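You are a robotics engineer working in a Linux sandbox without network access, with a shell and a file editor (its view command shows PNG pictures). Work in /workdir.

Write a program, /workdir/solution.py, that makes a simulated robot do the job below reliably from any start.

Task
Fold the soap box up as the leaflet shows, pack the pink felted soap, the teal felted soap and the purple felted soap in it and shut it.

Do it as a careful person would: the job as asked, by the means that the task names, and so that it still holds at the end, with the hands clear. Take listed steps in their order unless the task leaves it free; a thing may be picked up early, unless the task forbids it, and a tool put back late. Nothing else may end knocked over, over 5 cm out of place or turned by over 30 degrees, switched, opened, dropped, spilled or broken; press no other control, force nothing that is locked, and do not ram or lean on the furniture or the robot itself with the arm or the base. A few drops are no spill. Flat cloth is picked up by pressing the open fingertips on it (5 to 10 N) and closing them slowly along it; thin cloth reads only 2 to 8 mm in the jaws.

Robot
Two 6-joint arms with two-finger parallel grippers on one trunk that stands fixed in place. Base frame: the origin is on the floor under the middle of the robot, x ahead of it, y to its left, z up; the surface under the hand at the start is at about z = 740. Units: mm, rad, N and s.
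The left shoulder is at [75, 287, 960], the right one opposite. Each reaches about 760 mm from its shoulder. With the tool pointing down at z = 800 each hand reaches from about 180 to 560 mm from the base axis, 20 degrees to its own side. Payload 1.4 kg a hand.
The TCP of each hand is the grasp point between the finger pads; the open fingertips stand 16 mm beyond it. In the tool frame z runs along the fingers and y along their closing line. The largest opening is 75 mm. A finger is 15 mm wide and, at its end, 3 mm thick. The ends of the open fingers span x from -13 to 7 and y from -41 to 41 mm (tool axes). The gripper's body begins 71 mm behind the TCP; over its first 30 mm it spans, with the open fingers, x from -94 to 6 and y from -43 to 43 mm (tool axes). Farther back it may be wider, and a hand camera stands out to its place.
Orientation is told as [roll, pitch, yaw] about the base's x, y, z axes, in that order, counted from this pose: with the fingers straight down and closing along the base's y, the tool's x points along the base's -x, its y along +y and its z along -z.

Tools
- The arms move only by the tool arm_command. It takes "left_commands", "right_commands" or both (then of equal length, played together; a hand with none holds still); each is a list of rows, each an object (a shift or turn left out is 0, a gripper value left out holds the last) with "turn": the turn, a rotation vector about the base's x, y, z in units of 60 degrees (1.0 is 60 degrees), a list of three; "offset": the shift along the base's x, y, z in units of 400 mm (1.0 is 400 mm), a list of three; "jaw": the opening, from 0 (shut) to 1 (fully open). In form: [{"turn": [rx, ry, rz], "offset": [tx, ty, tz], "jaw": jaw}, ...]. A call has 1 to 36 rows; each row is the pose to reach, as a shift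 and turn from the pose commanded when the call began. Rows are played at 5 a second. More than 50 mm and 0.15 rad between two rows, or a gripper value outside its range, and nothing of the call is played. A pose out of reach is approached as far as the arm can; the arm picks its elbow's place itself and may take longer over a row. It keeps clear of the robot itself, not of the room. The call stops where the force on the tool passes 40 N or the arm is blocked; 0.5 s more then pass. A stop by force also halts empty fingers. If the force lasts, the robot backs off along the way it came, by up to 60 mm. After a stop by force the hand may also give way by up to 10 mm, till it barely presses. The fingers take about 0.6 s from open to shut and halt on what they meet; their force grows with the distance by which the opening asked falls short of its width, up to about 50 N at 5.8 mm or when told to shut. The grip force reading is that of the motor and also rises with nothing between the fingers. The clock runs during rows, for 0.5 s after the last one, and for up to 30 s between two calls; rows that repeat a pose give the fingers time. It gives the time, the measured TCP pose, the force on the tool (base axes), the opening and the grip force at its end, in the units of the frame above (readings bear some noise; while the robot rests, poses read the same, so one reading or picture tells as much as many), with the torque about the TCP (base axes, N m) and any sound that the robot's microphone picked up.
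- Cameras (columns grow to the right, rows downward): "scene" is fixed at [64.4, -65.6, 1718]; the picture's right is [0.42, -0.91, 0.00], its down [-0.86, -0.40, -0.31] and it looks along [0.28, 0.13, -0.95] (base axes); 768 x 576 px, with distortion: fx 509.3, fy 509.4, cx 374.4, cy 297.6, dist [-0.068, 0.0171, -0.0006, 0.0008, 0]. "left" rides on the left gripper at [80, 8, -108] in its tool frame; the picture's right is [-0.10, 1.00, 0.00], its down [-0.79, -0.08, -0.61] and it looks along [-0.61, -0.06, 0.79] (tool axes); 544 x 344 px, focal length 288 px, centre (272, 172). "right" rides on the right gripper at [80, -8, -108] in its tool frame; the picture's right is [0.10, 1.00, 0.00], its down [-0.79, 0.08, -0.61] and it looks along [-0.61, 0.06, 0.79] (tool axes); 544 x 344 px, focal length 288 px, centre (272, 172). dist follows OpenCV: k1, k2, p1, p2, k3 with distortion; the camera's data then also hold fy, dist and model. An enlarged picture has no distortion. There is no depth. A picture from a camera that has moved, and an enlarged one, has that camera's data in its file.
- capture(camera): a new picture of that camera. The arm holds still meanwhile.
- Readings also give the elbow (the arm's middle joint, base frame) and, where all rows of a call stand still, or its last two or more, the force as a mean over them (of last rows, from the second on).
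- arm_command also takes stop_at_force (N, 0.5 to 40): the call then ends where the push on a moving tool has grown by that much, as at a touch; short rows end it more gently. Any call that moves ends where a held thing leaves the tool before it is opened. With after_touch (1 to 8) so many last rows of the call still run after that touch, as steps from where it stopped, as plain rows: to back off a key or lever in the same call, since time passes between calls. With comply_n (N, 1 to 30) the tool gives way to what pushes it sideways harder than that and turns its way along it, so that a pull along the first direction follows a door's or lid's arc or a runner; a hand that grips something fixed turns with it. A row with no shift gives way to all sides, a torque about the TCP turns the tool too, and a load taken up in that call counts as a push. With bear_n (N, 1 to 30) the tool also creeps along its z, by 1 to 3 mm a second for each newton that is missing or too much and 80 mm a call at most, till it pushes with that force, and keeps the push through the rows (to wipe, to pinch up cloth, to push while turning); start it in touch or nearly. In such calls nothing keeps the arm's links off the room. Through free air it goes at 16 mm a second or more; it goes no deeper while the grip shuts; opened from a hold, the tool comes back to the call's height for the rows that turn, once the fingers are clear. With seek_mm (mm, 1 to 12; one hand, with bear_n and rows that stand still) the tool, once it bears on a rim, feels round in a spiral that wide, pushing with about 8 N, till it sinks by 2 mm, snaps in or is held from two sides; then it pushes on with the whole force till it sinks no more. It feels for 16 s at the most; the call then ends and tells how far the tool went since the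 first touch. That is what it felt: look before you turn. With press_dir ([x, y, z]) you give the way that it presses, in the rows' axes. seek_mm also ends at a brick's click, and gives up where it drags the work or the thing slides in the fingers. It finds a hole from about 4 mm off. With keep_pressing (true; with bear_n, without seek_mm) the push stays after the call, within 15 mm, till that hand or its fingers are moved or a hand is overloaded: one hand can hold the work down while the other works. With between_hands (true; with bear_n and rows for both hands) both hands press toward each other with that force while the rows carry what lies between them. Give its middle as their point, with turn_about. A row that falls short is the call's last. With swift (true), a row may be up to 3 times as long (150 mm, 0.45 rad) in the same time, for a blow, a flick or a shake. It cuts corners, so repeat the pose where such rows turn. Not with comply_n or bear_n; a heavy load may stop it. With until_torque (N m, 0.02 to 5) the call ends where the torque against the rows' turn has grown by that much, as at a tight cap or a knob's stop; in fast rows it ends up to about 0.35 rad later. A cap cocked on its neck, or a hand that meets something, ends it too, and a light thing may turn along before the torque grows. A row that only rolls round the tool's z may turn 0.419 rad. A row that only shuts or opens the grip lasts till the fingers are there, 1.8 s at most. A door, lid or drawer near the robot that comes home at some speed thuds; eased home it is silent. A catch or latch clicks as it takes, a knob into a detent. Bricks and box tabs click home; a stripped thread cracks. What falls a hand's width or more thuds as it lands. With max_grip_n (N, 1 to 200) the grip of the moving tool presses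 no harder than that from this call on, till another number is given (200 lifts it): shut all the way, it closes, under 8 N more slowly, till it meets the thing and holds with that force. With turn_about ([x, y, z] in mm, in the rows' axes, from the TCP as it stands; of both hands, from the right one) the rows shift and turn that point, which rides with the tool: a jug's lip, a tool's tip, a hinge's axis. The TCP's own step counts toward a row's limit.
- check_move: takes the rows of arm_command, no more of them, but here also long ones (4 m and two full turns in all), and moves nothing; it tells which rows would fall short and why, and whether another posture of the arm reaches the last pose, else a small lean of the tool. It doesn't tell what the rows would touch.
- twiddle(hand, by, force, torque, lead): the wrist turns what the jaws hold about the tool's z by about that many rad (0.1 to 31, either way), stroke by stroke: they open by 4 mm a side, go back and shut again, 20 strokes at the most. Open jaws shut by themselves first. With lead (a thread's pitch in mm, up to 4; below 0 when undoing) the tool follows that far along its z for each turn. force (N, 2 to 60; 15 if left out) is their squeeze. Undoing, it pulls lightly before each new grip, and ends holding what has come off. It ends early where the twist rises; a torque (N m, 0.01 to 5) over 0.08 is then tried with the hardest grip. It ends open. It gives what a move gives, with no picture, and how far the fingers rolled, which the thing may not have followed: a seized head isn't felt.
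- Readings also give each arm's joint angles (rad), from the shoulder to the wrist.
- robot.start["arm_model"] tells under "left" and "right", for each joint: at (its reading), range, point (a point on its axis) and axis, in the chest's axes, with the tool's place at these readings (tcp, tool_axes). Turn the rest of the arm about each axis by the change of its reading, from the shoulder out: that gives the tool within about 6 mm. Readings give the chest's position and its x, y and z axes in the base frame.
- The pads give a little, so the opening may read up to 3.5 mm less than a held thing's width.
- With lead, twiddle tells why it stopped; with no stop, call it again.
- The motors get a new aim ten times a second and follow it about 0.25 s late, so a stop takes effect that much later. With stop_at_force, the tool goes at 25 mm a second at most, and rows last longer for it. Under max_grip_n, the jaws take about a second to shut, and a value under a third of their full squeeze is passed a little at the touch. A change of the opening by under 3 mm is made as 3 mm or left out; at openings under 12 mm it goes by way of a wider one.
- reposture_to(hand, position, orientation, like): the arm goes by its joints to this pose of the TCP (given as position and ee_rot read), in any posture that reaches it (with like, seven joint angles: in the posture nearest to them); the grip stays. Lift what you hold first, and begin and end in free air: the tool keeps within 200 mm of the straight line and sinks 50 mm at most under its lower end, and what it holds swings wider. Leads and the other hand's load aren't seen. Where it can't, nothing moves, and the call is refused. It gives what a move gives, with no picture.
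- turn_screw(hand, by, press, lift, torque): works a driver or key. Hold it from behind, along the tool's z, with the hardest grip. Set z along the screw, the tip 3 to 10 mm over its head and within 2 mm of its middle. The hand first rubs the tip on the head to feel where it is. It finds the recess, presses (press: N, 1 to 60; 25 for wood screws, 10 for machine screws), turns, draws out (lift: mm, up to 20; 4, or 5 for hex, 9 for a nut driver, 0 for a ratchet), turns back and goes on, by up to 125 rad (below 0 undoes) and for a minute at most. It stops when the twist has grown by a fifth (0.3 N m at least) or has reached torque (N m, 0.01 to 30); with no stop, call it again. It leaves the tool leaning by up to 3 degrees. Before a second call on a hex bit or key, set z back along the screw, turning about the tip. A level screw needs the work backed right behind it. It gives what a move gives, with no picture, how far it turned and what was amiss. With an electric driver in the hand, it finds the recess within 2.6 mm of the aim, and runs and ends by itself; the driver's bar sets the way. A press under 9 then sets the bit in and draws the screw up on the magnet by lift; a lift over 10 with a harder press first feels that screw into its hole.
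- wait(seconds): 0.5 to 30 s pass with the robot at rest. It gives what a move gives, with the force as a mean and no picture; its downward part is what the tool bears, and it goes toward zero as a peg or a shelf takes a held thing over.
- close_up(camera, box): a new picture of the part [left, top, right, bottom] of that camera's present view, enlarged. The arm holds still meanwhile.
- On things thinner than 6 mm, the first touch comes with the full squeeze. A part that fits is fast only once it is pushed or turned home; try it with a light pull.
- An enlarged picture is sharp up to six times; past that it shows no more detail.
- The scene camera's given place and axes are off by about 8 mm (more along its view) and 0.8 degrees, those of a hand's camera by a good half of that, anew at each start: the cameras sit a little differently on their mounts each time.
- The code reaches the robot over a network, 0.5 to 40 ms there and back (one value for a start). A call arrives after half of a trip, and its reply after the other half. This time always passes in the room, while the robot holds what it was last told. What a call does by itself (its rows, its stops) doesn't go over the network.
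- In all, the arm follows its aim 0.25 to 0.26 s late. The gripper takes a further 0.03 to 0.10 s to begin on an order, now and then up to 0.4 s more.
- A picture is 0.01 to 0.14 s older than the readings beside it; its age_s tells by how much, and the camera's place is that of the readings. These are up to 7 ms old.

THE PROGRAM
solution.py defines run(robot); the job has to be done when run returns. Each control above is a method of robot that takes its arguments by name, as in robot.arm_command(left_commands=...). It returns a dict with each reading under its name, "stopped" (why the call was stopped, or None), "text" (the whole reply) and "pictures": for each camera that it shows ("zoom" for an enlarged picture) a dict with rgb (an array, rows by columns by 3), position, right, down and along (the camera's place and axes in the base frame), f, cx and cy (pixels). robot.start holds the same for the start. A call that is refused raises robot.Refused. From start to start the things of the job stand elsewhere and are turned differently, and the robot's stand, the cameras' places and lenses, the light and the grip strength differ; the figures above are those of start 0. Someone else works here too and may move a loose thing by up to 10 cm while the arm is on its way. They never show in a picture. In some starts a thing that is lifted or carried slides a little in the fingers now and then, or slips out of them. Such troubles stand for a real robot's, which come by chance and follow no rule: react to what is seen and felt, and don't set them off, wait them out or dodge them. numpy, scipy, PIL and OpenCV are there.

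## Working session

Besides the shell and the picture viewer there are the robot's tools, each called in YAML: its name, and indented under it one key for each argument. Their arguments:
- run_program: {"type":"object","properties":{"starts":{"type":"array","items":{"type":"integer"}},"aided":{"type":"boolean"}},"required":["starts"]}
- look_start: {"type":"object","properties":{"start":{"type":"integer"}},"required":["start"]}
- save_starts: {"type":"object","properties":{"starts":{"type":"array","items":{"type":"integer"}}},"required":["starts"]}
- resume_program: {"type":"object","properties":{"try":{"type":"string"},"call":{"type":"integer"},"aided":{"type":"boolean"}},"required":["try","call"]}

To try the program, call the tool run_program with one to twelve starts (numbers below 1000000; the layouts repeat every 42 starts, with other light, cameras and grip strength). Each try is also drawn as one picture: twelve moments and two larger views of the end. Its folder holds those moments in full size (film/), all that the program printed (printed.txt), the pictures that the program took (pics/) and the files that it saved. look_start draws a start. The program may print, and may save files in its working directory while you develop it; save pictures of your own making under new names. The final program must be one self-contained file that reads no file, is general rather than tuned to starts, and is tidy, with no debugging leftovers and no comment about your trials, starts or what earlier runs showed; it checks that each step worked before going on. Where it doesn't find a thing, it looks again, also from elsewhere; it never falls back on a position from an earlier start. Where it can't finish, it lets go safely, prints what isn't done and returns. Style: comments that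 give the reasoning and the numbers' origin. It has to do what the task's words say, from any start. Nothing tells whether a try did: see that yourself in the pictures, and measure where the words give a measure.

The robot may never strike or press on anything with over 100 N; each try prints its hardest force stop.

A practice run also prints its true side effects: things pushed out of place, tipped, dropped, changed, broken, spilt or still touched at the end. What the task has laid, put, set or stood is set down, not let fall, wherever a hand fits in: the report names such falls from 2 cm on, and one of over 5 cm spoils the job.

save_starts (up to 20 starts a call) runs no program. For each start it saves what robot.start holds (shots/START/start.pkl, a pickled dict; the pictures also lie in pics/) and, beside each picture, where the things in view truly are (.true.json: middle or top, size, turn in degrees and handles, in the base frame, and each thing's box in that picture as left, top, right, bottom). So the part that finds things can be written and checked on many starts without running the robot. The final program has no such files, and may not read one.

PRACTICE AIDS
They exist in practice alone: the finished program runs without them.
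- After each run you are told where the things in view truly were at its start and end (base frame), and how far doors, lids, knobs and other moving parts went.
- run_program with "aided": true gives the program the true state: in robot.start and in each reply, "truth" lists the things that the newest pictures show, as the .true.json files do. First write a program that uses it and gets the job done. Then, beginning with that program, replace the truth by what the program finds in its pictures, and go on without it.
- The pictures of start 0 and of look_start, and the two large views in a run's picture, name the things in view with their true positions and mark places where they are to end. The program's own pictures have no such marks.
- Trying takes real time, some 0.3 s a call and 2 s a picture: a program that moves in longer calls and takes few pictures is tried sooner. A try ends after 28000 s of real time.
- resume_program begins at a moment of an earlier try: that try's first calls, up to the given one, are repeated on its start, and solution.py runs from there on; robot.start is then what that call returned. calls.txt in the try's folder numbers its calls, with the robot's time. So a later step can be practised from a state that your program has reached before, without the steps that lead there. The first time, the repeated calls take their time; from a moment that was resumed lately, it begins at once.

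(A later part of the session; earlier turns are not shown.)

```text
truly, at the end (base frame, mm): soap box middle [254.0, -443.0, 922.0], turned -47.0 degrees; pink felted soap middle [515.0, -318.0, 755.0], turned -89.0 degrees; soap box inside top [255.0, -442.0, 922.0], turned -47.0 degrees; teal felted soap middle [600.0, -316.0, 755.0], turned -89.0 degrees; purple felted soap middle [685.0, -314.0, 755.0], turned -89.0 degrees; soap box wall top middle [206.0, -464.0, 1007.0], turned to 44.2 degrees (shut 90.0, open 0.0); soap box front wall middle [198.0, -477.0, 985.0], turned to 87.1 degrees (shut 90.0, open 0.0); soap box inner wall middle [213.0, -464.0, 985.0], turned to 101.2 degrees (shut 90.0, open 0.0); soap box right front ear middle [240.0, -517.0, 996.0], turned to 89.3 degrees (shut 90.0, open 0.0); soap box left front ear middle [163.0, -432.0, 973.0], turned to 89.3 degrees (shut 90.0, open 0.0); soap box right side middle [318.0, -495.0, 959.0], turned to 87.6 degrees (shut 90.0, open 0.0); soap box left side middle [202.0, -369.0, 925.0], turned to 87.6 degrees (shut 90.0, open 0.0); soap box right back ear middle [356.0, -436.0, 915.0], turned to 99.8 degrees (shut 90.0, open 0.0); soap box left back ear middle [276.0, -346.0, 891.0], turned to 95.1 degrees (shut 90.0, open 0.0); soap box back wall middle [331.0, -387.0, 868.0], turned to 1.2 degrees (shut 90.0, open 0.0); soap box lid middle [406.0, -331.0, 819.0], turned to 1.6 degrees (shut 90.0, open 0.0)
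truly, parts that move: soap box left side turns from 90 (shut) to 0 (open) degrees: 0 at the start, 0 to 138.7 on the way, 87.6 at the end; soap box left front ear turns from 90 (shut) to 0 (open) degrees: -0 at the start, -8.8 to 144.9 on the way, 89.3 at the end; soap box front wall turns from 90 (shut) to 0 (open) degrees: -0 at the start, -0.1 to 92.2 on the way, 87.1 at the end; soap box left back ear turns from 90 (shut) to 0 (open) degrees: 0 at the start, -8.8 to 162.6 on the way, 95.1 at the end; soap box wall top turns from 90 (shut) to 0 (open) degrees: -0 at the start, -0 to 59.9 on the way, 44.2 at the end; soap box inner wall turns from 90 (shut) to 0 (open) degrees: 0 at the start, 0 to 124.2 on the way, 101.2 at the end; soap box back wall turns from 90 (shut) to 0 (open) degrees: -0 at the start, -1.7 to 1.2 on the way, 1.2 at the end; soap box right side turns from 90 (shut) to 0 (open) degrees: 0 at the start, 0 to 138.6 on the way, 87.6 at the end

start 34: the program ran to its end; ended at 1960 s after 1072 calls; force stops 1, the hardest at 40 N; side effects: none; picture: runs/100_start34/film.png
truly, at the start (base frame, mm): soap box middle [384.0, 141.0, 741.0], turned 9.0 degrees; pink felted soap middle [308.0, -156.0, 755.0], turned -165.0 degrees; soap box inside top [384.0, 143.0, 743.0], turned 9.0 degrees; teal felted soap middle [330.0, -239.0, 755.0], turned -165.0 degrees; purple felted soap middle [352.0, -321.0, 755.0], turned -165.0 degrees; soap box left front ear middle [293.0, 14.0, 741.0], turned to -0.0 degrees (shut 90.0, open 0.0); soap box left side middle [276.0, 125.0, 741.0], turned to 0.0 degrees (shut 90.0, open 0.0); soap box front wall middle [401.0, 32.0, 741.0], turned to -0.0 degrees (shut 90.0, open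 0.0); soap box wall top middle [405.0, 6.0, 741.0], turned to -0.0 degrees (shut 90.0, open 0.0); soap box inner wall middle [409.0, -20.0, 741.0], turned to 0.0 degrees (shut 90.0, open 0.0); soap box left back ear middle [259.0, 233.0, 741.0], turned to 0.0 degrees (shut 90.0, open 0.0); soap tray middle [330.0, -239.0, 746.0], turned -165.0 degrees; soap box back wall middle [368.0, 250.0, 741.0], turned to -0.0 degrees (shut 90.0, open 0.0); soap box right front ear middle [510.0, 47.0, 741.0], turned to -0.0 degrees (shut 90.0, open 0.0); soap box right side middle [493.0, 158.0, 741.0], turned to 0.0 degrees (shut 90.0, open 0.0); soap box left lid wing middle [253.0, 342.0, 741.0], turned to 0.0 degrees (shut 90.0, open 0.0)
truly, at the end (base frame, mm): soap box middle [373.0, 131.0, 741.0], turned 3.0 degrees; soap box inside top [373.0, 132.0, 743.0], turned 3.0 degrees; teal felted soap middle [371.0, 172.0, 754.0], turned -172.0 degrees; soap tray middle [330.0, -238.0, 746.0], turned -165.0 degrees; soap box left back ear middle [309.0, 210.0, 765.0], turned to 92.2 degrees (shut 90.0, open 0.0)
truly, parts that move: soap box left front ear turns from 90 (shut) to 0 (open) degrees: -0 at the start, -16.8 to 146 on the way, 89.6 at the end; soap box left side turns from 90 (shut) to 0 (open) degrees: 0 at the start, 0 to 142 on the way, 89.5 at the end; soap box front wall turns from 90 (shut) to 0 (open) degrees: -0 at the start, -0.5 to 91.6 on the way, 89.4 at the end; soap box wall top turns from 90 (shut) to 0 (open) degrees: -0 at the start, -0.1 to 85.1 on the way, 83.6 at the end; soap box inner wall turns from 90 (shut) to 0 (open) degrees: 0 at the start, -0.2 to 123.6 on the way, 95.5 at the end; soap box left back ear turns from 90 (shut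) to 0 (open) degrees: 0 at the start, -16.8 to 170.3 on the way, 92.2 at the end; soap box back wall turns from 90 (shut) to 0 (open) degrees: -0 at the start, -0.8 to 90.6 on the way, 87.7 at the end; soap box right front ear turns from 90 (shut) to 0 (open) degrees: -0 at the start, -15.9 to 141.9 on the way, 89.6 at the end

start 41: the program ran to its end; ended at 1823 s after 999 calls; force stops 0; side effects: none; picture: runs/100_start41/film.png
truly, at the start (base frame, mm): soap box middle [467.0, 166.0, 741.0], turned 2.0 degrees; pink felted soap middle [458.0, -163.0, 755.0], turned -85.0 degrees; soap box inside top [467.0, 167.0, 743.0], turned 2.0 degrees; teal felted soap middle [542.0, -155.0, 755.0], turned -85.0 degrees; purple felted soap middle [627.0, -147.0, 755.0], turned -85.0 degrees; soap box left side middle [357.0, 162.0, 741.0], turned to 0.0 degrees (shut 90.0, open 0.0); soap box left front ear middle [361.0, 50.0, 741.0], turned to -0.0 degrees (shut 90.0, open 0.0); soap tray middle [542.0, -155.0, 746.0], turned -85.0 degrees; soap box left back ear middle [354.0, 272.0, 741.0], turned to 0.0 degrees (shut 90.0, open 0.0); soap box inner wall middle [472.0, 2.0, 741.0], turned to 0.0 degrees (shut 90.0, open 0.0); soap box front wall middle [471.0, 55.0, 741.0], turned to -0.0 degrees (shut 90.0, open 0.0); soap box wall top middle [472.0, 29.0, 741.0], turned to -0.0 degrees (shut 90.0, open 0.0); soap box back wall middle [464.0, 276.0, 741.0], turned to -0.0 degrees (shut 90.0, open 0.0); soap box left lid wing middle [360.0, 381.0, 741.0], turned to 0.0 degrees (shut 90.0, open 0.0); soap box right side middle [577.0, 169.0, 741.0], turned to 0.0 degrees (shut 90.0, open 0.0); soap box lid middle [461.0, 381.0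, 741.0], turned to 0.0 degrees (shut 90.0, open 0.0)
truly, at the end (base frame, mm): soap box middle [398.0, 157.0, 741.0], turned -3.0 degrees; pink felted soap middle [401.0, 201.0, 754.0], turned 177.0 degrees; soap box inside top [398.0, 158.0, 743.0], turned -3.0 degrees; soap box left back ear middle [341.0, 242.0, 765.0], turned to 91.9 degrees (shut 90.0, open 0.0)
truly, parts that move: soap box left side turns from 90 (shut) to 0 (open) degrees: 0 at the start, 0 to 139.8 on the way, 89.5 at the end; soap box left front ear turns from 90 (shut) to 0 (open) degrees: -0 at the start, -11.2 to 147.9 on the way, 89.6 at the end; soap box left back ear turns from 90 (shut) to 0 (open) degrees: 0 at the start, -11.2 to 167.7 on the way, 91.9 at the end; soap box inner wall turns from 90 (shut) to 0 (open) degrees: 0 at the start, 0 to 125.9 on the way, 99.9 at the end; soap box front wall turns from 90 (shut) to 0 (open) degrees: -0 at the start, -0.1 to 91.6 on the way, 89.5 at the end; soap box wall top turns from 90 (shut) to 0 (open) degrees: -0 at the start, -0.2 to 81 on the way, 79.1 at the end; soap box back wall turns from 90 (shut) to 0 (open) degrees: -0 at the start, -1.3 to 90.8 on the way, 87.7 at the end; soap box left lid wing turns from 90 (shut) to 0 (open) degrees: 0 at the start, 0 to 158 on the way, 93.5 at the end
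```

```bash
cd /workdir; for s in 0 4 7 8 10 12 17 24 25 33 34 41; do echo "== $s"; grep -E "MISHAP|GIVEUP|CRASH|DONE|STEP (6|7|11|12)" runs/100_start$s/log.txt | cut -c1-150 | tr '\n' ';'; echo; done
```

```text
== 0
MISHAP 12 the blank is not where it was;MISHAP 24 the blank is not where it was;MISHAP 36 the blank is not where it was;MISHAP 48 the blank is not where it was;MISHAP 60 the blank is not where it was;GIVEUP the blank is not where it was;
== 4
STEP 6 the front wall;STEP 7 the back wall;MISHAP 872 a move was cut short;STEP 11 packing the soaps;STEP 12 shutting the lid;DONE t 1967.6;
== 7
STEP 6 the front wall;STEP 7 the back wall;STEP 11 packing the soaps;STEP 12 shutting the lid;DONE t 1878.4;
== 8
STEP 6 the front wall;MISHAP 660 the fingers have jammed;MISHAP 945 the tabs do not stay in their slots;MISHAP 1205 the tabs do not stay in their slots;MISHAP 1328 a move was cut short;MISHAP 1389 a move was cut short;GIVEUP a move was cut short;
== 10
STEP 6 the front wall;MISHAP 478 a pose is out of reach;MISHAP 573 a move was cut short;STEP 7 the back wall;STEP 11 packing the soaps;MISHAP 885 a pose is out of reach;STEP 12 shutting the lid;DONE t 1881.4;
== 12
STEP 6 the front wall;MISHAP 543 the top panel does not come off the table;STEP 7 the back wall;STEP 11 packing the soaps;STEP 12 shutting the lid;DONE t 2438.0;
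== 17
MISHAP 105 a move was cut short;MISHAP 172 the arms have no room for the near;MISHAP 175 the arms have no room for the near;MISHAP 178 the arms have no room for the near;MISHAP 181 the arms have no room for the near;GIVEUP the arms have no room for the near;
== 24
MISHAP 272 a move was cut short;STEP 6 the front wall;STEP 7 the back wall;STEP 11 packing the soaps;MISHAP 1109 the soaps will not go in;MISHAP 1211 the soaps will not go in;MISHAP 1313 the soaps will not go in;MISHAP 1415 the soaps will not go in;MISHAP 1517 the soaps will not go in;GIVEUP the soaps will not go in;
== 25
STEP 6 the front wall;MISHAP 524 a move was cut short;MISHAP 536 the box is not to be seen;MISHAP 538 the box is not to be seen;MISHAP 540 the box is not to be seen;MISHAP 542 the box is not to be seen;GIVEUP the box is not to be seen;
== 33
STEP 6 the front wall;MISHAP 596 a move was cut short;MISHAP 606 the box is not to be seen;MISHAP 608 the box is not to be seen;MISHAP 610 the box is not to be seen;MISHAP 612 the box is not to be seen;GIVEUP the box is not to be seen;
== 34
MISHAP 101 a move was cut short;MISHAP 219 a pose is out of reach;STEP 6 the front wall;STEP 7 the back wall;STEP 11 packing the soaps;STEP 12 shutting the lid;DONE t 1960.1;
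== 41
STEP 6 the front wall;STEP 7 the back wall;STEP 11 packing the soaps;STEP 12 shutting the lid;DONE t 1823.3;
```

```bash
cd /workdir && cat src/d_move.py
```

```text
# ---------------------------------------------------------------- moving

# N m per radian by which a joint falls short of its command, and the degrees that friction eats.
STIFFNESS = vec(76, 76, 76, 9, 9, 9)
FRICTION = np.radians([0.25, 0.6, 0.5, 0.3, 0.25, 0.25])
TIP = 16.0
OTHER = dict(zip(HANDS, HANDS[::-1]))


def beads(a, b, radius, count):
    return [[*(vec(*a) + (vec(*b) - a) * f), radius] for f in np.linspace(0, 1, count)]


@functools.cache
def link_spheres(hand, opening):
    y = opening / 2
    tool = beads([-20, 0, -115], [80, -8 * SIDE[hand], -108], 10, 6)
    tool += [[90, -8 * SIDE[hand], -120, 22], [-80, 0, -110, 20]]
    for x in (-12, -44, -78):
        tool += beads([x, -28, -82], [x, 28, -82], 21, 3) + beads([x, -y - 10, -62], [x, y + 10, -62], 19, 2)
    for k in (-1, 1):
        tool += [[-3, k * (y + 1), 8, 8], [-5, k * (y + 3), -10, 11], [-8, k * (y + 6), -32, 15],
                 [-32, k * (y + 6), -35, 16]]
    return [np.array(shape) for shape in (
        beads([0, 0, 0], [0, 0, 264], 42, 6),
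        beads([0, 0, 0], [50, 0, 60], 48, 2) + beads([60, 0, 60], [215, 0, 60], 36, 5),
        beads([0, 0, 0], [35, 0, 0], 44, 2) + beads([62, 0, -40], [80, 0, -76], 42, 2),
        beads([0, 0, 0], [0, 0, -60], 38, 3), tool)]


def arm_spheres(hand, q, opening=75):
    """Spheres (x, y, z, radius) that fill an arm; from the 14th on the hand, the last eight its fingers."""
    shapes = link_spheres(hand, round(opening))
    spheres = np.vstack(shapes)
    spheres[:, :3] = np.vstack([s[:, :3] @ R.T + p for s, (p, R) in zip(shapes, links(hand, q)[1:])])
    return spheres


def body_room(spheres):
    """Distance of wrist and hand from where the controller stops them before the robot's own body."""
    s = spheres[13:]
    return (s[:, 0] - s[:, 3] - np.where(s[:, 2] - s[:, 3] < 880, 160, 135)).min()


def gap(a, b):
    """Least distance between two sets of spheres."""
    return (cdist(a[:, :3], b[:, :3]) - a[:, 3:] - b[:, 3]).min(initial=1000)


def card_spheres(box, without=None, names=NAMES):
    """The raised parts of these panels as small spheres, without one panel and what hangs on it."""
    x = card_points(box, [name for name in names if without not in lineage(name)])
    x = x[x[:, 2] > TABLE + 6]
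    return np.c_[x, np.full(len(x), 2.0)]


class Pose:
    """The tool point `at` lies at x, with tool axes R, and pushes with `force`; all in the base frame."""

    def __init__(self, x, R, at=(0, 0, TIP), force=(0, 0, 0)):
        self.x, self.R, self.at, self.force = vec(*x), R, vec(*at), vec(*force)

    def shifted(self, by, force=(0, 0, 0)):
        return Pose(self.x + by, self.R, self.at, force)

    def withdrawn(self, back, up=0):
        return self.shifted(EZ * up - self.R[:, 2] * back)

    def pushing(self, force=(0, 0, 0)):
        return Pose(self.x, self.R, self.at, force)

    def toward(self, other, f):
        start = self.x + self.R @ (other.at - self.at)
        return Pose(start + (other.x - start) * f, rot(rotvec(other.R @ self.R.T) * f) @ self.R, other.at,
                    self.force + (other.force - self.force) * f)

    def joints(self, hand):
        return inverse(hand, self.x - self.R @ self.at, self.R)

    def command(self, hand):
        """The joints are springs: aiming past the pose by torque over stiffness gives the force."""
        q = self.joints(hand)
        if q is None:
            raise Mishap("a pose is out of reach")
        return q + jacobian(hand, q, self.x)[:3].T @ self.force / 1000 / STIFFNESS if self.force.any() else q


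class Rig:
    """The robot, moved in true places."""

    def __init__(self, robot):
        self.robot, self.reading = robot, robot.start
        self.believe(Belief())
        self.sent, self.asked, self.lead, self.goal = {}, {}, {}, {}
        self.holding, self.unsure, self.seated, self.gains = {}, {}, {}, {}
        self.flattened, self.heard, self.fresh, self.mishaps, self.futile = set(), "", None, 0, Counter()
        self.jaw = {h: self.opening(h) for h in HANDS}
        # Until the leaflet is found, it is taken to stand as near as it can without touching the blank.
        self.fixtures, self.bare, self.home = leaflet_spheres(Spot(0, (550, 200), 0)), False, None
        self.resume()
        self.scene = self.view("scene", robot.start["pictures"]["scene"])
        self.parks = {h: self.parking(h) for h in HANDS}

    def believe(self, belief):
        self.belief = belief
        KNOWN_ERRORS.update({hand: belief.arm_errors(hand) for hand in HANDS})

    @property
    def box(self):
        return self.belief.box

    def parking(self, hand):
        """Joint angles with the arm swung aside, as little as leaves the bench in the scene camera's sight."""
        bench = self.scene.project(vec(*itertools.product(range(220, 700, 30), range(-380, 560, 30), [TABLE])))

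        def aside(swing):
            R = turn(EZ, -swing * SIDE[hand])
            return inverse(hand, shoulder(hand) + R @ [230, 0, 40], R @ DOWN)

        def cost(swing):
            self.scene.cover(arm_spheres(hand, aside(swing)))
            return (~self.scene.shows(bench)).sum() + swing / 5

        return aside(min((52, 80, 105, 130), key=cost))

    def resume(self):
        """Rows count from the last command, which a stop replaces: an absolute move makes it known again."""
        for h in HANDS:
            for tries_left in (2, 1, 0):
                q = np.clip(self.read_joints(h), Q_MIN + 0.04, Q_MAX - 0.04)
                p, R = forward(h, q, NO_ERRORS)
                try:
                    self.reading = self.robot.reposture_to(
                        hand=h, position=p.tolist(), orientation=Rotation.from_matrix(R @ DOWN).as_euler("xyz").tolist(),
                        like=np.insert(q, 2, 0).tolist())
                    break
                except self.robot.Refused:
                    if not tries_left:
                        raise
                    self.reading = self.robot.arm_command(**{h + "_commands": [{"offset": [0, 0, k / 80]} for k in range(7)]})
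            self.sent[h], self.asked[h], self.lead[h] = q, q, np.zeros(6)
            self.goal[h] = Pose(*forward(h, q), at=(0, 0, 0))

    def read_joints(self, hand):
        return np.array(self.reading[hand + "_joint angles"])[[0, 1, 3, 4, 5, 6]]

    def flex(self, hand):
        """Under load the links give by a further 8 % of what the motors give, which no reading shows."""
        return 0.08 * (self.read_joints(hand) - self.asked[hand])

    def joints(self, hand):
        return self.read_joints(hand) + self.flex(hand)

    def pose(self, hand, at=(0, 0, TIP)):
        p, R = forward(hand, self.joints(hand))
        return Pose(p + R @ at, R, at)

    def push(self, hand, at):
        """The force at a tool point that would explain how far it has stayed behind its command."""
        q = self.joints(hand)
        J = jacobian(hand, q, self.pose(hand, at).x)[:3]
        return 1000 * np.linalg.solve(J / STIFFNESS @ J.T, J @ (self.asked[hand] - q))

    def opening(self, hand):
        return self.reading[hand + "_gripper_width"]

    def spheres(self, hand):
        return arm_spheres(hand, self.joints(hand), self.opening(hand))

    def view(self, camera, picture):
        arm = (self.read_joints(camera), self.flex(camera)) if camera in HANDS else ()
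        view = View(picture, camera, self.gains.get(camera, 1), BENCH["edge"], *arm)
        view.correct(self.belief.state)
        view.cover(np.vstack([self.spheres(h) for h in HANDS]))
        return view

    def look(self, camera):
        return self.view(camera, self.robot.capture(camera=camera)["pictures"][camera])

    def overview(self):
        """The scene camera's picture, enlarged round the card."""
        self.scene.correct(self.belief.state)
        px = self.scene.project(card_points(self.box))
        part = np.clip([px.min(0) - 18, px.max(0) + 18], 0, self.scene.tan.shape[::-1]).astype(int)
        return self.view("scene", self.robot.close_up(camera="scene", box=part.ravel().tolist())["pictures"]["zoom"])

    def observe(self, *hands, mm=20, deg=5):
        """Finds the box again, and the creases that are `unsure`, with the scene camera and these hands'."""
        views = [self.overview(), *map(self.look, hands)]
        belief = self.belief.followed(views, self.unsure, mm, deg)
        found, total = agreement(belief.box, views)
        seen(self, views, belief, found / (total + 1))  #D
        if found < 0.5 * total + 10:
            raise Mishap("the box is not as expected")
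        self.believe(belief)
        self.unsure = {}

    def play(self, paths, jaws=None, again=3):
        """Plays joint angles for one or both hands, and openings: a row for each, or more if it is far."""
        jaws, rows, self.fresh = jaws or {}, [], None
        origin = dict(self.sent)
        for i, ends in enumerate(zip(*paths.values())):
            last, count = dict(self.sent), 1
            for h, q in zip(paths, ends):
                self.command(h, q)
                # A row may be 50 mm and 0.15 rad long.
                fine = [forward(h, q, NO_ERRORS) for q in np.linspace(last[h], self.sent[h], 5)]
                for (p0, R0), (p1, R1) in zip(fine, fine[1:]):
                    size = max(np.linalg.norm(p1 - p0) / 42, np.linalg.norm(rotvec(R1 @ R0.T)) / 0.125)
                    count = max(count, int(4 * size) + 1)
            rows += [(i, {h: last[h] + (self.sent[h] - last[h]) * (k + 1) / count for h in paths}) for k in range(count)]
        for first in range(0, len(rows), 36):
            call = {h + "_commands": [] for h in paths}
            for h in paths:
                p0, R0 = forward(h, rows[first - 1][1][h] if first else origin[h], NO_ERRORS)
                for i, joints in rows[first:first + 36]:
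                    p, R = forward(h, joints[h], NO_ERRORS)
                    row = {"offset": ((p - p0) / 400).tolist(), "turn": (rotvec(R @ R0.T) / (np.pi / 3)).tolist()}
                    call[h + "_commands"].append(row | ({"jaw": float(np.clip(jaws[h][i] / 75, 0, 1))} if h in jaws else {}))
            trouble = self.send(**call)
            if trouble:
                # A panel that turns between the fingers counts as a thing that has left them: go on from there.
                slip = re.search(r"row (\d+).*left the tool", trouble)
                if not (slip and again):
                    raise Mishap("a move was cut short")
                i = rows[min(first + int(slip.group(1)), len(rows)) - 1][0]
                return self.play({h: paths[h][i:] for h in paths}, {h: jaws[h][i:] for h in jaws}, again - 1)

    def send(self, tool="arm_command", **call):
        """Makes a call; returns its text if it was cut short."""
        try:
            self.reading = getattr(self.robot, tool)(**call)
        except self.robot.Refused:
            self.resume()
            raise
        text = self.reading["text"]
        self.heard += "".join(re.findall("heard:.*", text))
        if self.reading["stopped"] or "out of reach" in text:
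            self.resume()
            return text

    def command(self, hand, q):
        """Notes the joint angles to send. A joint stays behind by its friction, so they lead by that much."""
        lead = self.lead[hand]
        self.lead[hand] = lead + np.clip(2 * (q - self.asked[hand]), np.minimum(-FRICTION - lead, 0),
                                         np.maximum(FRICTION - lead, 0))
        self.sent[hand] = np.clip(q + self.lead[hand], Q_MIN + 0.01, Q_MAX - 0.01)
        self.asked[hand] = self.sent[hand] - self.lead[hand]

    def follow(self, hand, steps, jaws=None):
        """Plays one row for each pose and opening.

        If the other hand holds the card down, it answers most of every level push with the opposite one.
        """
        paths, hold = {hand: steps}, self.holding.get(OTHER[hand])
        if hold:
            paths[OTHER[hand]] = [hold.pushing(hold.force - step.force * [0.7, 0.7, 0]) for step in steps]
        if jaws is not None:
            self.jaw[hand] = jaws[-1]
        self.together(paths, None if jaws is None else {hand: jaws})

    def together(self, paths, jaws=None):
        self.play({h: [step.command(h) for step in steps] for h, steps in paths.items()}, jaws)
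        self.goal |= {h: steps[-1] for h, steps in paths.items()}
        trace(self, paths)  #D

    def move(self, hand, *poses, speed=12, rate=4, jaw=None):
        """Straight moves through the poses, at most `speed` mm and `rate` degrees a row."""
        steps = []
        for start, pose in zip((self.goal[hand], *poses), poses):
            (p0, R0), (p1, R1) = forward(hand, start.command(hand)), forward(hand, pose.command(hand))
            turned = np.degrees(np.linalg.norm(rotvec(R1 @ R0.T)))
            count = int(max(np.linalg.norm(p1 - p0) / speed, turned / rate)) + 1
            steps += [start.toward(pose, (k + 1) / count) for k in range(count)]
        self.follow(hand, steps, None if jaw is None else np.linspace(self.jaw[hand], jaw, len(steps) + 1)[1:])

    def grip(self, hand, opening, force=200, rows=3):
        """Works the fingers alone and returns their opening."""
        self.jaw[hand] = opening = float(np.clip(opening, 0, 75))
        if "passed its limit" in (self.send(**{hand + "_commands": [{"jaw": opening / 75}] * rows}, max_grip_n=force) or ""):
            raise Mishap("the fingers have jammed")
        trace(self, [hand])  #D
        return self.opening(hand)

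    def wait(self, seconds):
        if self.send("wait", seconds=seconds):
            raise Mishap("a hand was overloaded")

    def settle(self, hand, within=0.8):
        """In free air: adds to the command what the joints have fallen short by."""
        goal = self.goal[hand]
        for _ in range(4):
            if np.linalg.norm(self.pose(hand, goal.at).x - goal.x) < within:
                return
            short = self.asked[hand] - self.joints(hand)
            self.lead[hand] = np.clip(self.lead[hand] + short, -3 * FRICTION, 3 * FRICTION)
            self.play({hand: [self.asked[hand]]})
        if np.linalg.norm(self.pose(hand, goal.at).x - goal.x) > 12:
            self.resume()
            raise Mishap("a hand does not get to its place")

    def feel(self, hand):
        """The hand bears on a known height. That corrects the arm's model, and with it the force."""
        goal = self.goal[hand]
        felt = self.pose(hand, goal.at).x
        error = goal.x[2] - felt[2]
        log('   feel', hand[0], error)  #D
        if abs(error) < 14:
            self.belief.learn_height(hand, error_effects(hand, self.joints(hand), felt, KNOWN_ERRORS[hand])[2], error)
            self.believe(self.belief)
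            if abs(error) > 2:
                self.follow(hand, [goal] * 2)

    def clearance(self, hand, q, obstacles, opening=75):
        """Distance of an arm from the robot's trunk, the obstacles and a floor as high as the soaps and baskets."""
        s = arm_spheres(hand, q, opening)
        low = s[13:][s[13:, 2] - s[13:, 3] < 900]
        return min((s[:, 2] - s[:, 3]).min() - TABLE - 35, (low[:, 0] - low[:, 3]).min(initial=1000) - 130,
                   gap(s, obstacles))

    def obstacles(self, hand, carrying=False):
        """A soap stands out from the fingers, so with one the card counts as thicker."""
        return np.vstack([self.fixtures, card_spheres(self.box) + [0, 0, 0, 14 * carrying],
                          self.spheres(OTHER[hand]) + [0, 0, 0, 12]])

    def park(self, *hands):
        for hand in hands or HANDS:
            if abs(self.asked[hand] - self.parks[hand]).max() > 0.2:
                self.travel(hand, self.parks[hand])

    def travel(self, hand, target, jaw=None, carrying=False):
        """Goes by the joints to a pose or joint angles, round whatever is in the way.

        The fingers stay narrow among things: they shut as soon as they are clear, and open only at the end.
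        """
        end = target.joints(hand) if isinstance(target, Pose) else target
        if joint_room(end) < 0:
            raise Mishap("a pose is out of reach")
        obstacles, dice = self.obstacles(hand, carrying), np.random.default_rng(self.mishaps)

        def room(q):
            return self.clearance(hand, q, obstacles, self.opening(hand)) if joint_room(q) >= 0 else -1000

        def shifted(q, by, back=0):
            p, R = forward(hand, q)
            return inverse(hand, p + by - R[:, 2] * back, R)

        def way_out(q):
            """Small steps from a tight place, each the one that gains the most room."""
            way = [q]
            while room(q) < 24 and len(way) < 14:
                q = max([shifted(q, EZ * 10), shifted(q, 0, 10), *(q + dice.normal(0, 0.018, (30, 6)))], key=room)
                if room(q) <= room(way[-1]):
                    break
                way.append(q)
            return way

        first, last = way_out(np.clip(self.joints(hand), Q_MIN, Q_MAX)), way_out(end)[::-1]
        a, b = first[-1], last[0]
        need = min(20, room(a) - 4, room(b) - 4)

        def free(a, b):
            return all(room(q) >= need for q in np.linspace(a, b, int(abs(b - a).max() / 0.05) + 2)[1:-1])

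        def routes():
            yield []
            for height in (40, 90, 150):
                yield [shifted(a, EZ * height), shifted(b, EZ * height)]
            for k in range(600):
                up = [shifted(q, EZ * dice.uniform(0, 120) + dice.normal(0, 25, 3), dice.uniform(0, 60)) for q in (a, b)]
                middle = (a + b) / 2 + dice.normal(0, 0.35, 6) - [0, 0.3, 0, 0, 0, 0] if k % 8 else self.parks[hand]
                yield [up[0] if k % 3 else a, middle, up[1] if k % 5 else b]

        for route in routes():
            stops = [a, *route, b]
            if all(joint_room(q) > 0.03 and room(q) >= need for q in route) and all(map(free, stops, stops[1:])):
                break
        else:
            raise Mishap("there is no free way for the " + hand + " arm")
        path, jaws = [*first[1:], *route, *last], None
        if jaw is not None and abs(jaw - self.jaw[hand]) > 1:
            k, rest = (len(first) - 1, a) if jaw < self.jaw[hand] else (len(path), end)
            path[k:k] = [rest] * 4
            jaws = {hand: [self.jaw[hand]] * (k + 1) + [jaw] * (len(path) - k - 1)}
            self.jaw[hand] = jaw
        self.play({hand: path}, jaws)
        self.goal[hand] = target if isinstance(target, Pose) else Pose(*forward(hand, end), at=(0, 0, 0))
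```

```bash
cd /workdir && cat lg2.sh tr.sh pic.py v.py; head -20 runs/100_start0/log.txt; for s in 4 7 8 10 12 17 24 25 33 34 41; do grep -h calibrate runs/100_start$s/log.txt | awk '{printf "%s ", $3}'; echo; done
```

```text
#!/bin/bash
# lg2.sh RUN fromRegex [width]
cat runs/$1/log.txt | sed -n "/$2/,\$p" | grep -v -e 'feel' -e 'left the tool' -e KEEP | sed "s/{'along'/{a/; s/'flip'/f/; s/'lean'/l/; s/'roll'/r/; s/ !top=90 !inner=90//; s/array//; s/; the commanded.*//; s/'//g" | cut -c1-${3:-150}
#!/bin/bash
awk -v a=$2 -v b=$3 '$1>=a && $1<=b' /workdir/runs/$1/trace.txt | sed -E 's/ +/ /g; s/ goal/ g/; s/ turn/ t/; s/ push/ p/; s/ jaw/ j/; s/\.0 / /g'
import sys,glob,cv2,numpy as np,os
# pic.py RUN call... : the pictures taken by these calls (capture/close_up), in a grid
run=sys.argv[1];calls=[l.split() for l in open(f'runs/{run}/calls.txt')]
files=sorted(glob.glob(f'runs/{run}/pics/*.png'),key=lambda f:int(os.path.basename(f).split('_')[0]))
shots=[int(c[0]) for c in calls if c[-1] in('capture','close_up')]
m=dict(zip(shots[::-1],files[::-1]));ims=[]
for n in sys.argv[2:]:
    im=cv2.imread(m[min(m,key=lambda k:abs(k-int(n)))]);ims.append(cv2.resize(im,None,fx=344/im.shape[0],fy=344/im.shape[0],interpolation=cv2.INTER_AREA))
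rows=[np.hstack(ims[i:i+2]) for i in range(0,len(ims),2)];w=max(r.shape[1] for r in rows)
cv2.imwrite('o.png',np.vstack([np.pad(r,((0,0),(0,w-r.shape[1]),(0,0))) for r in rows]))
import sys,pickle,core,dev,cv2,numpy as np
G=vars(core);ims=[]
run=sys.argv[1]
for n in sys.argv[2:]:
    views,bd,unsure,T,tb=pickle.load(open(f'runs/{run}/v{int(n):04d}.pkl','rb'))
    views=[dev.unpack(v,core.View) for v in views]
    b=core.Belief();b.__dict__.update(bd)
    new=b.followed(views,unsure,20,5)
    print({k:(round(new.angles[k]),round(T.get(k,-99))) for k in core.NAMES[1:] if abs(new.angles[k]-T.get(k,-99))>3 or any(k in u for u in unsure)})
    for v in views:
        v.correct(new.state);print(np.round(core.agreement(new.box,[v])),v.rgb.shape)
        dev.overlay(G,new.box,v,'o.png',1.5 if v.q is not None else 1);im=cv2.imread('o.png');ims.append(cv2.resize(im,None,fx=516/im.shape[0],fy=516/im.shape[0]))
rows=[np.hstack(ims[i:i+2]) for i in range(0,len(ims),2)];w=max(r.shape[1] for r in rows)
cv2.imwrite('o.png',np.vstack([np.pad(r,((0,0),(0,w-r.shape[1]),(0,0))) for r in rows]))
STEP 0 finding the blank
 edge 160.0 0.8 [568. 200.] 2
6   seen 295 121 1   0.85 | (305 120 0) 
 calibrate left 52.9 [-0.   0.2  0.6  1.   0.   3. ] [6.3 2.7 2. ] [295.4 121.2] False
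 calibrate left 45.1 [-0.2  0.2  0.4  0.3 -0.   3. ] [2.3 0.8 1.8] [295.4 121.2] False
 calibrate left 52.7 [-0.2  0.3  0.6  1.4  0.4  3. ] [ 7.9 -0.6  2.1] [295.4 121.2] False
MISHAP 12 the blank is not where it was
 edge 160.0 0.8 [568. 200.] 2
18   seen 296 121 1   0.85 | (305 120 0) 
 calibrate left 56.8 [-0.   0.1  0.5  0.9  0.2  2.9] [5.5 2.2 1.6] [295.8 121. ] False
 calibrate left 50.0 [-0.4 -0.3  0.8  1.4  0.2  2.6] [ 7.6 -1.4 -4.1] [300.9 117.3] False
 calibrate left 68.5 [-0.5  0.2  0.6  1.1  0.3  2.4] [ 5.5 -2.7 -2.7] [300.9 117.3] False
MISHAP 24 the blank is not where it was
 edge 160.0 0.8 [568. 200.] 2
30   seen 296 121 1   0.85 | (305 120 0) 
 calibrate left 49.4 [-0.   0.   0.5  0.9 -0.   3. ] [5.4 3.  0.5] [295.6 120.8] False
 calibrate left 48.2 [-0.4 -0.2  0.3  2.2 -0.5  3.4] [10.   0.4 -5.1] [295.6 120.8] False
 calibrate left 69.0 [-0.2  0.5  0.3  1.6  0.1  3.4] [ 7.1  0.5 -1.1] [295.6 120.8] False
MISHAP 36 the blank is not where it was
 edge 160.0 0.8 [568. 200.] 2
83.9 83.5 87.3 90.5 83.3 62.3 
89.6 90.7 88.9 79.9 83.6 84.7 
88.4 93.1 88.9 90.8 89.8 84.1 
84.1 93.3 88.3 86.4 80.1 83.6 
86.7 88.8 93.3 86.6 88.8 84.3 
90.5 91.4 91.8 91.6 89.7 90.0 
81.6 93.4 86.3 91.6 92.3 85.0 
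92.5 85.3 89.8 88.3 92.8 94.9 
86.4 86.1 91.5 92.1 87.0 82.0 
89.5 81.4 89.4 91.3 91.0 92.8 
90.2 87.2 84.6 86.9 93.3 86.1 
```

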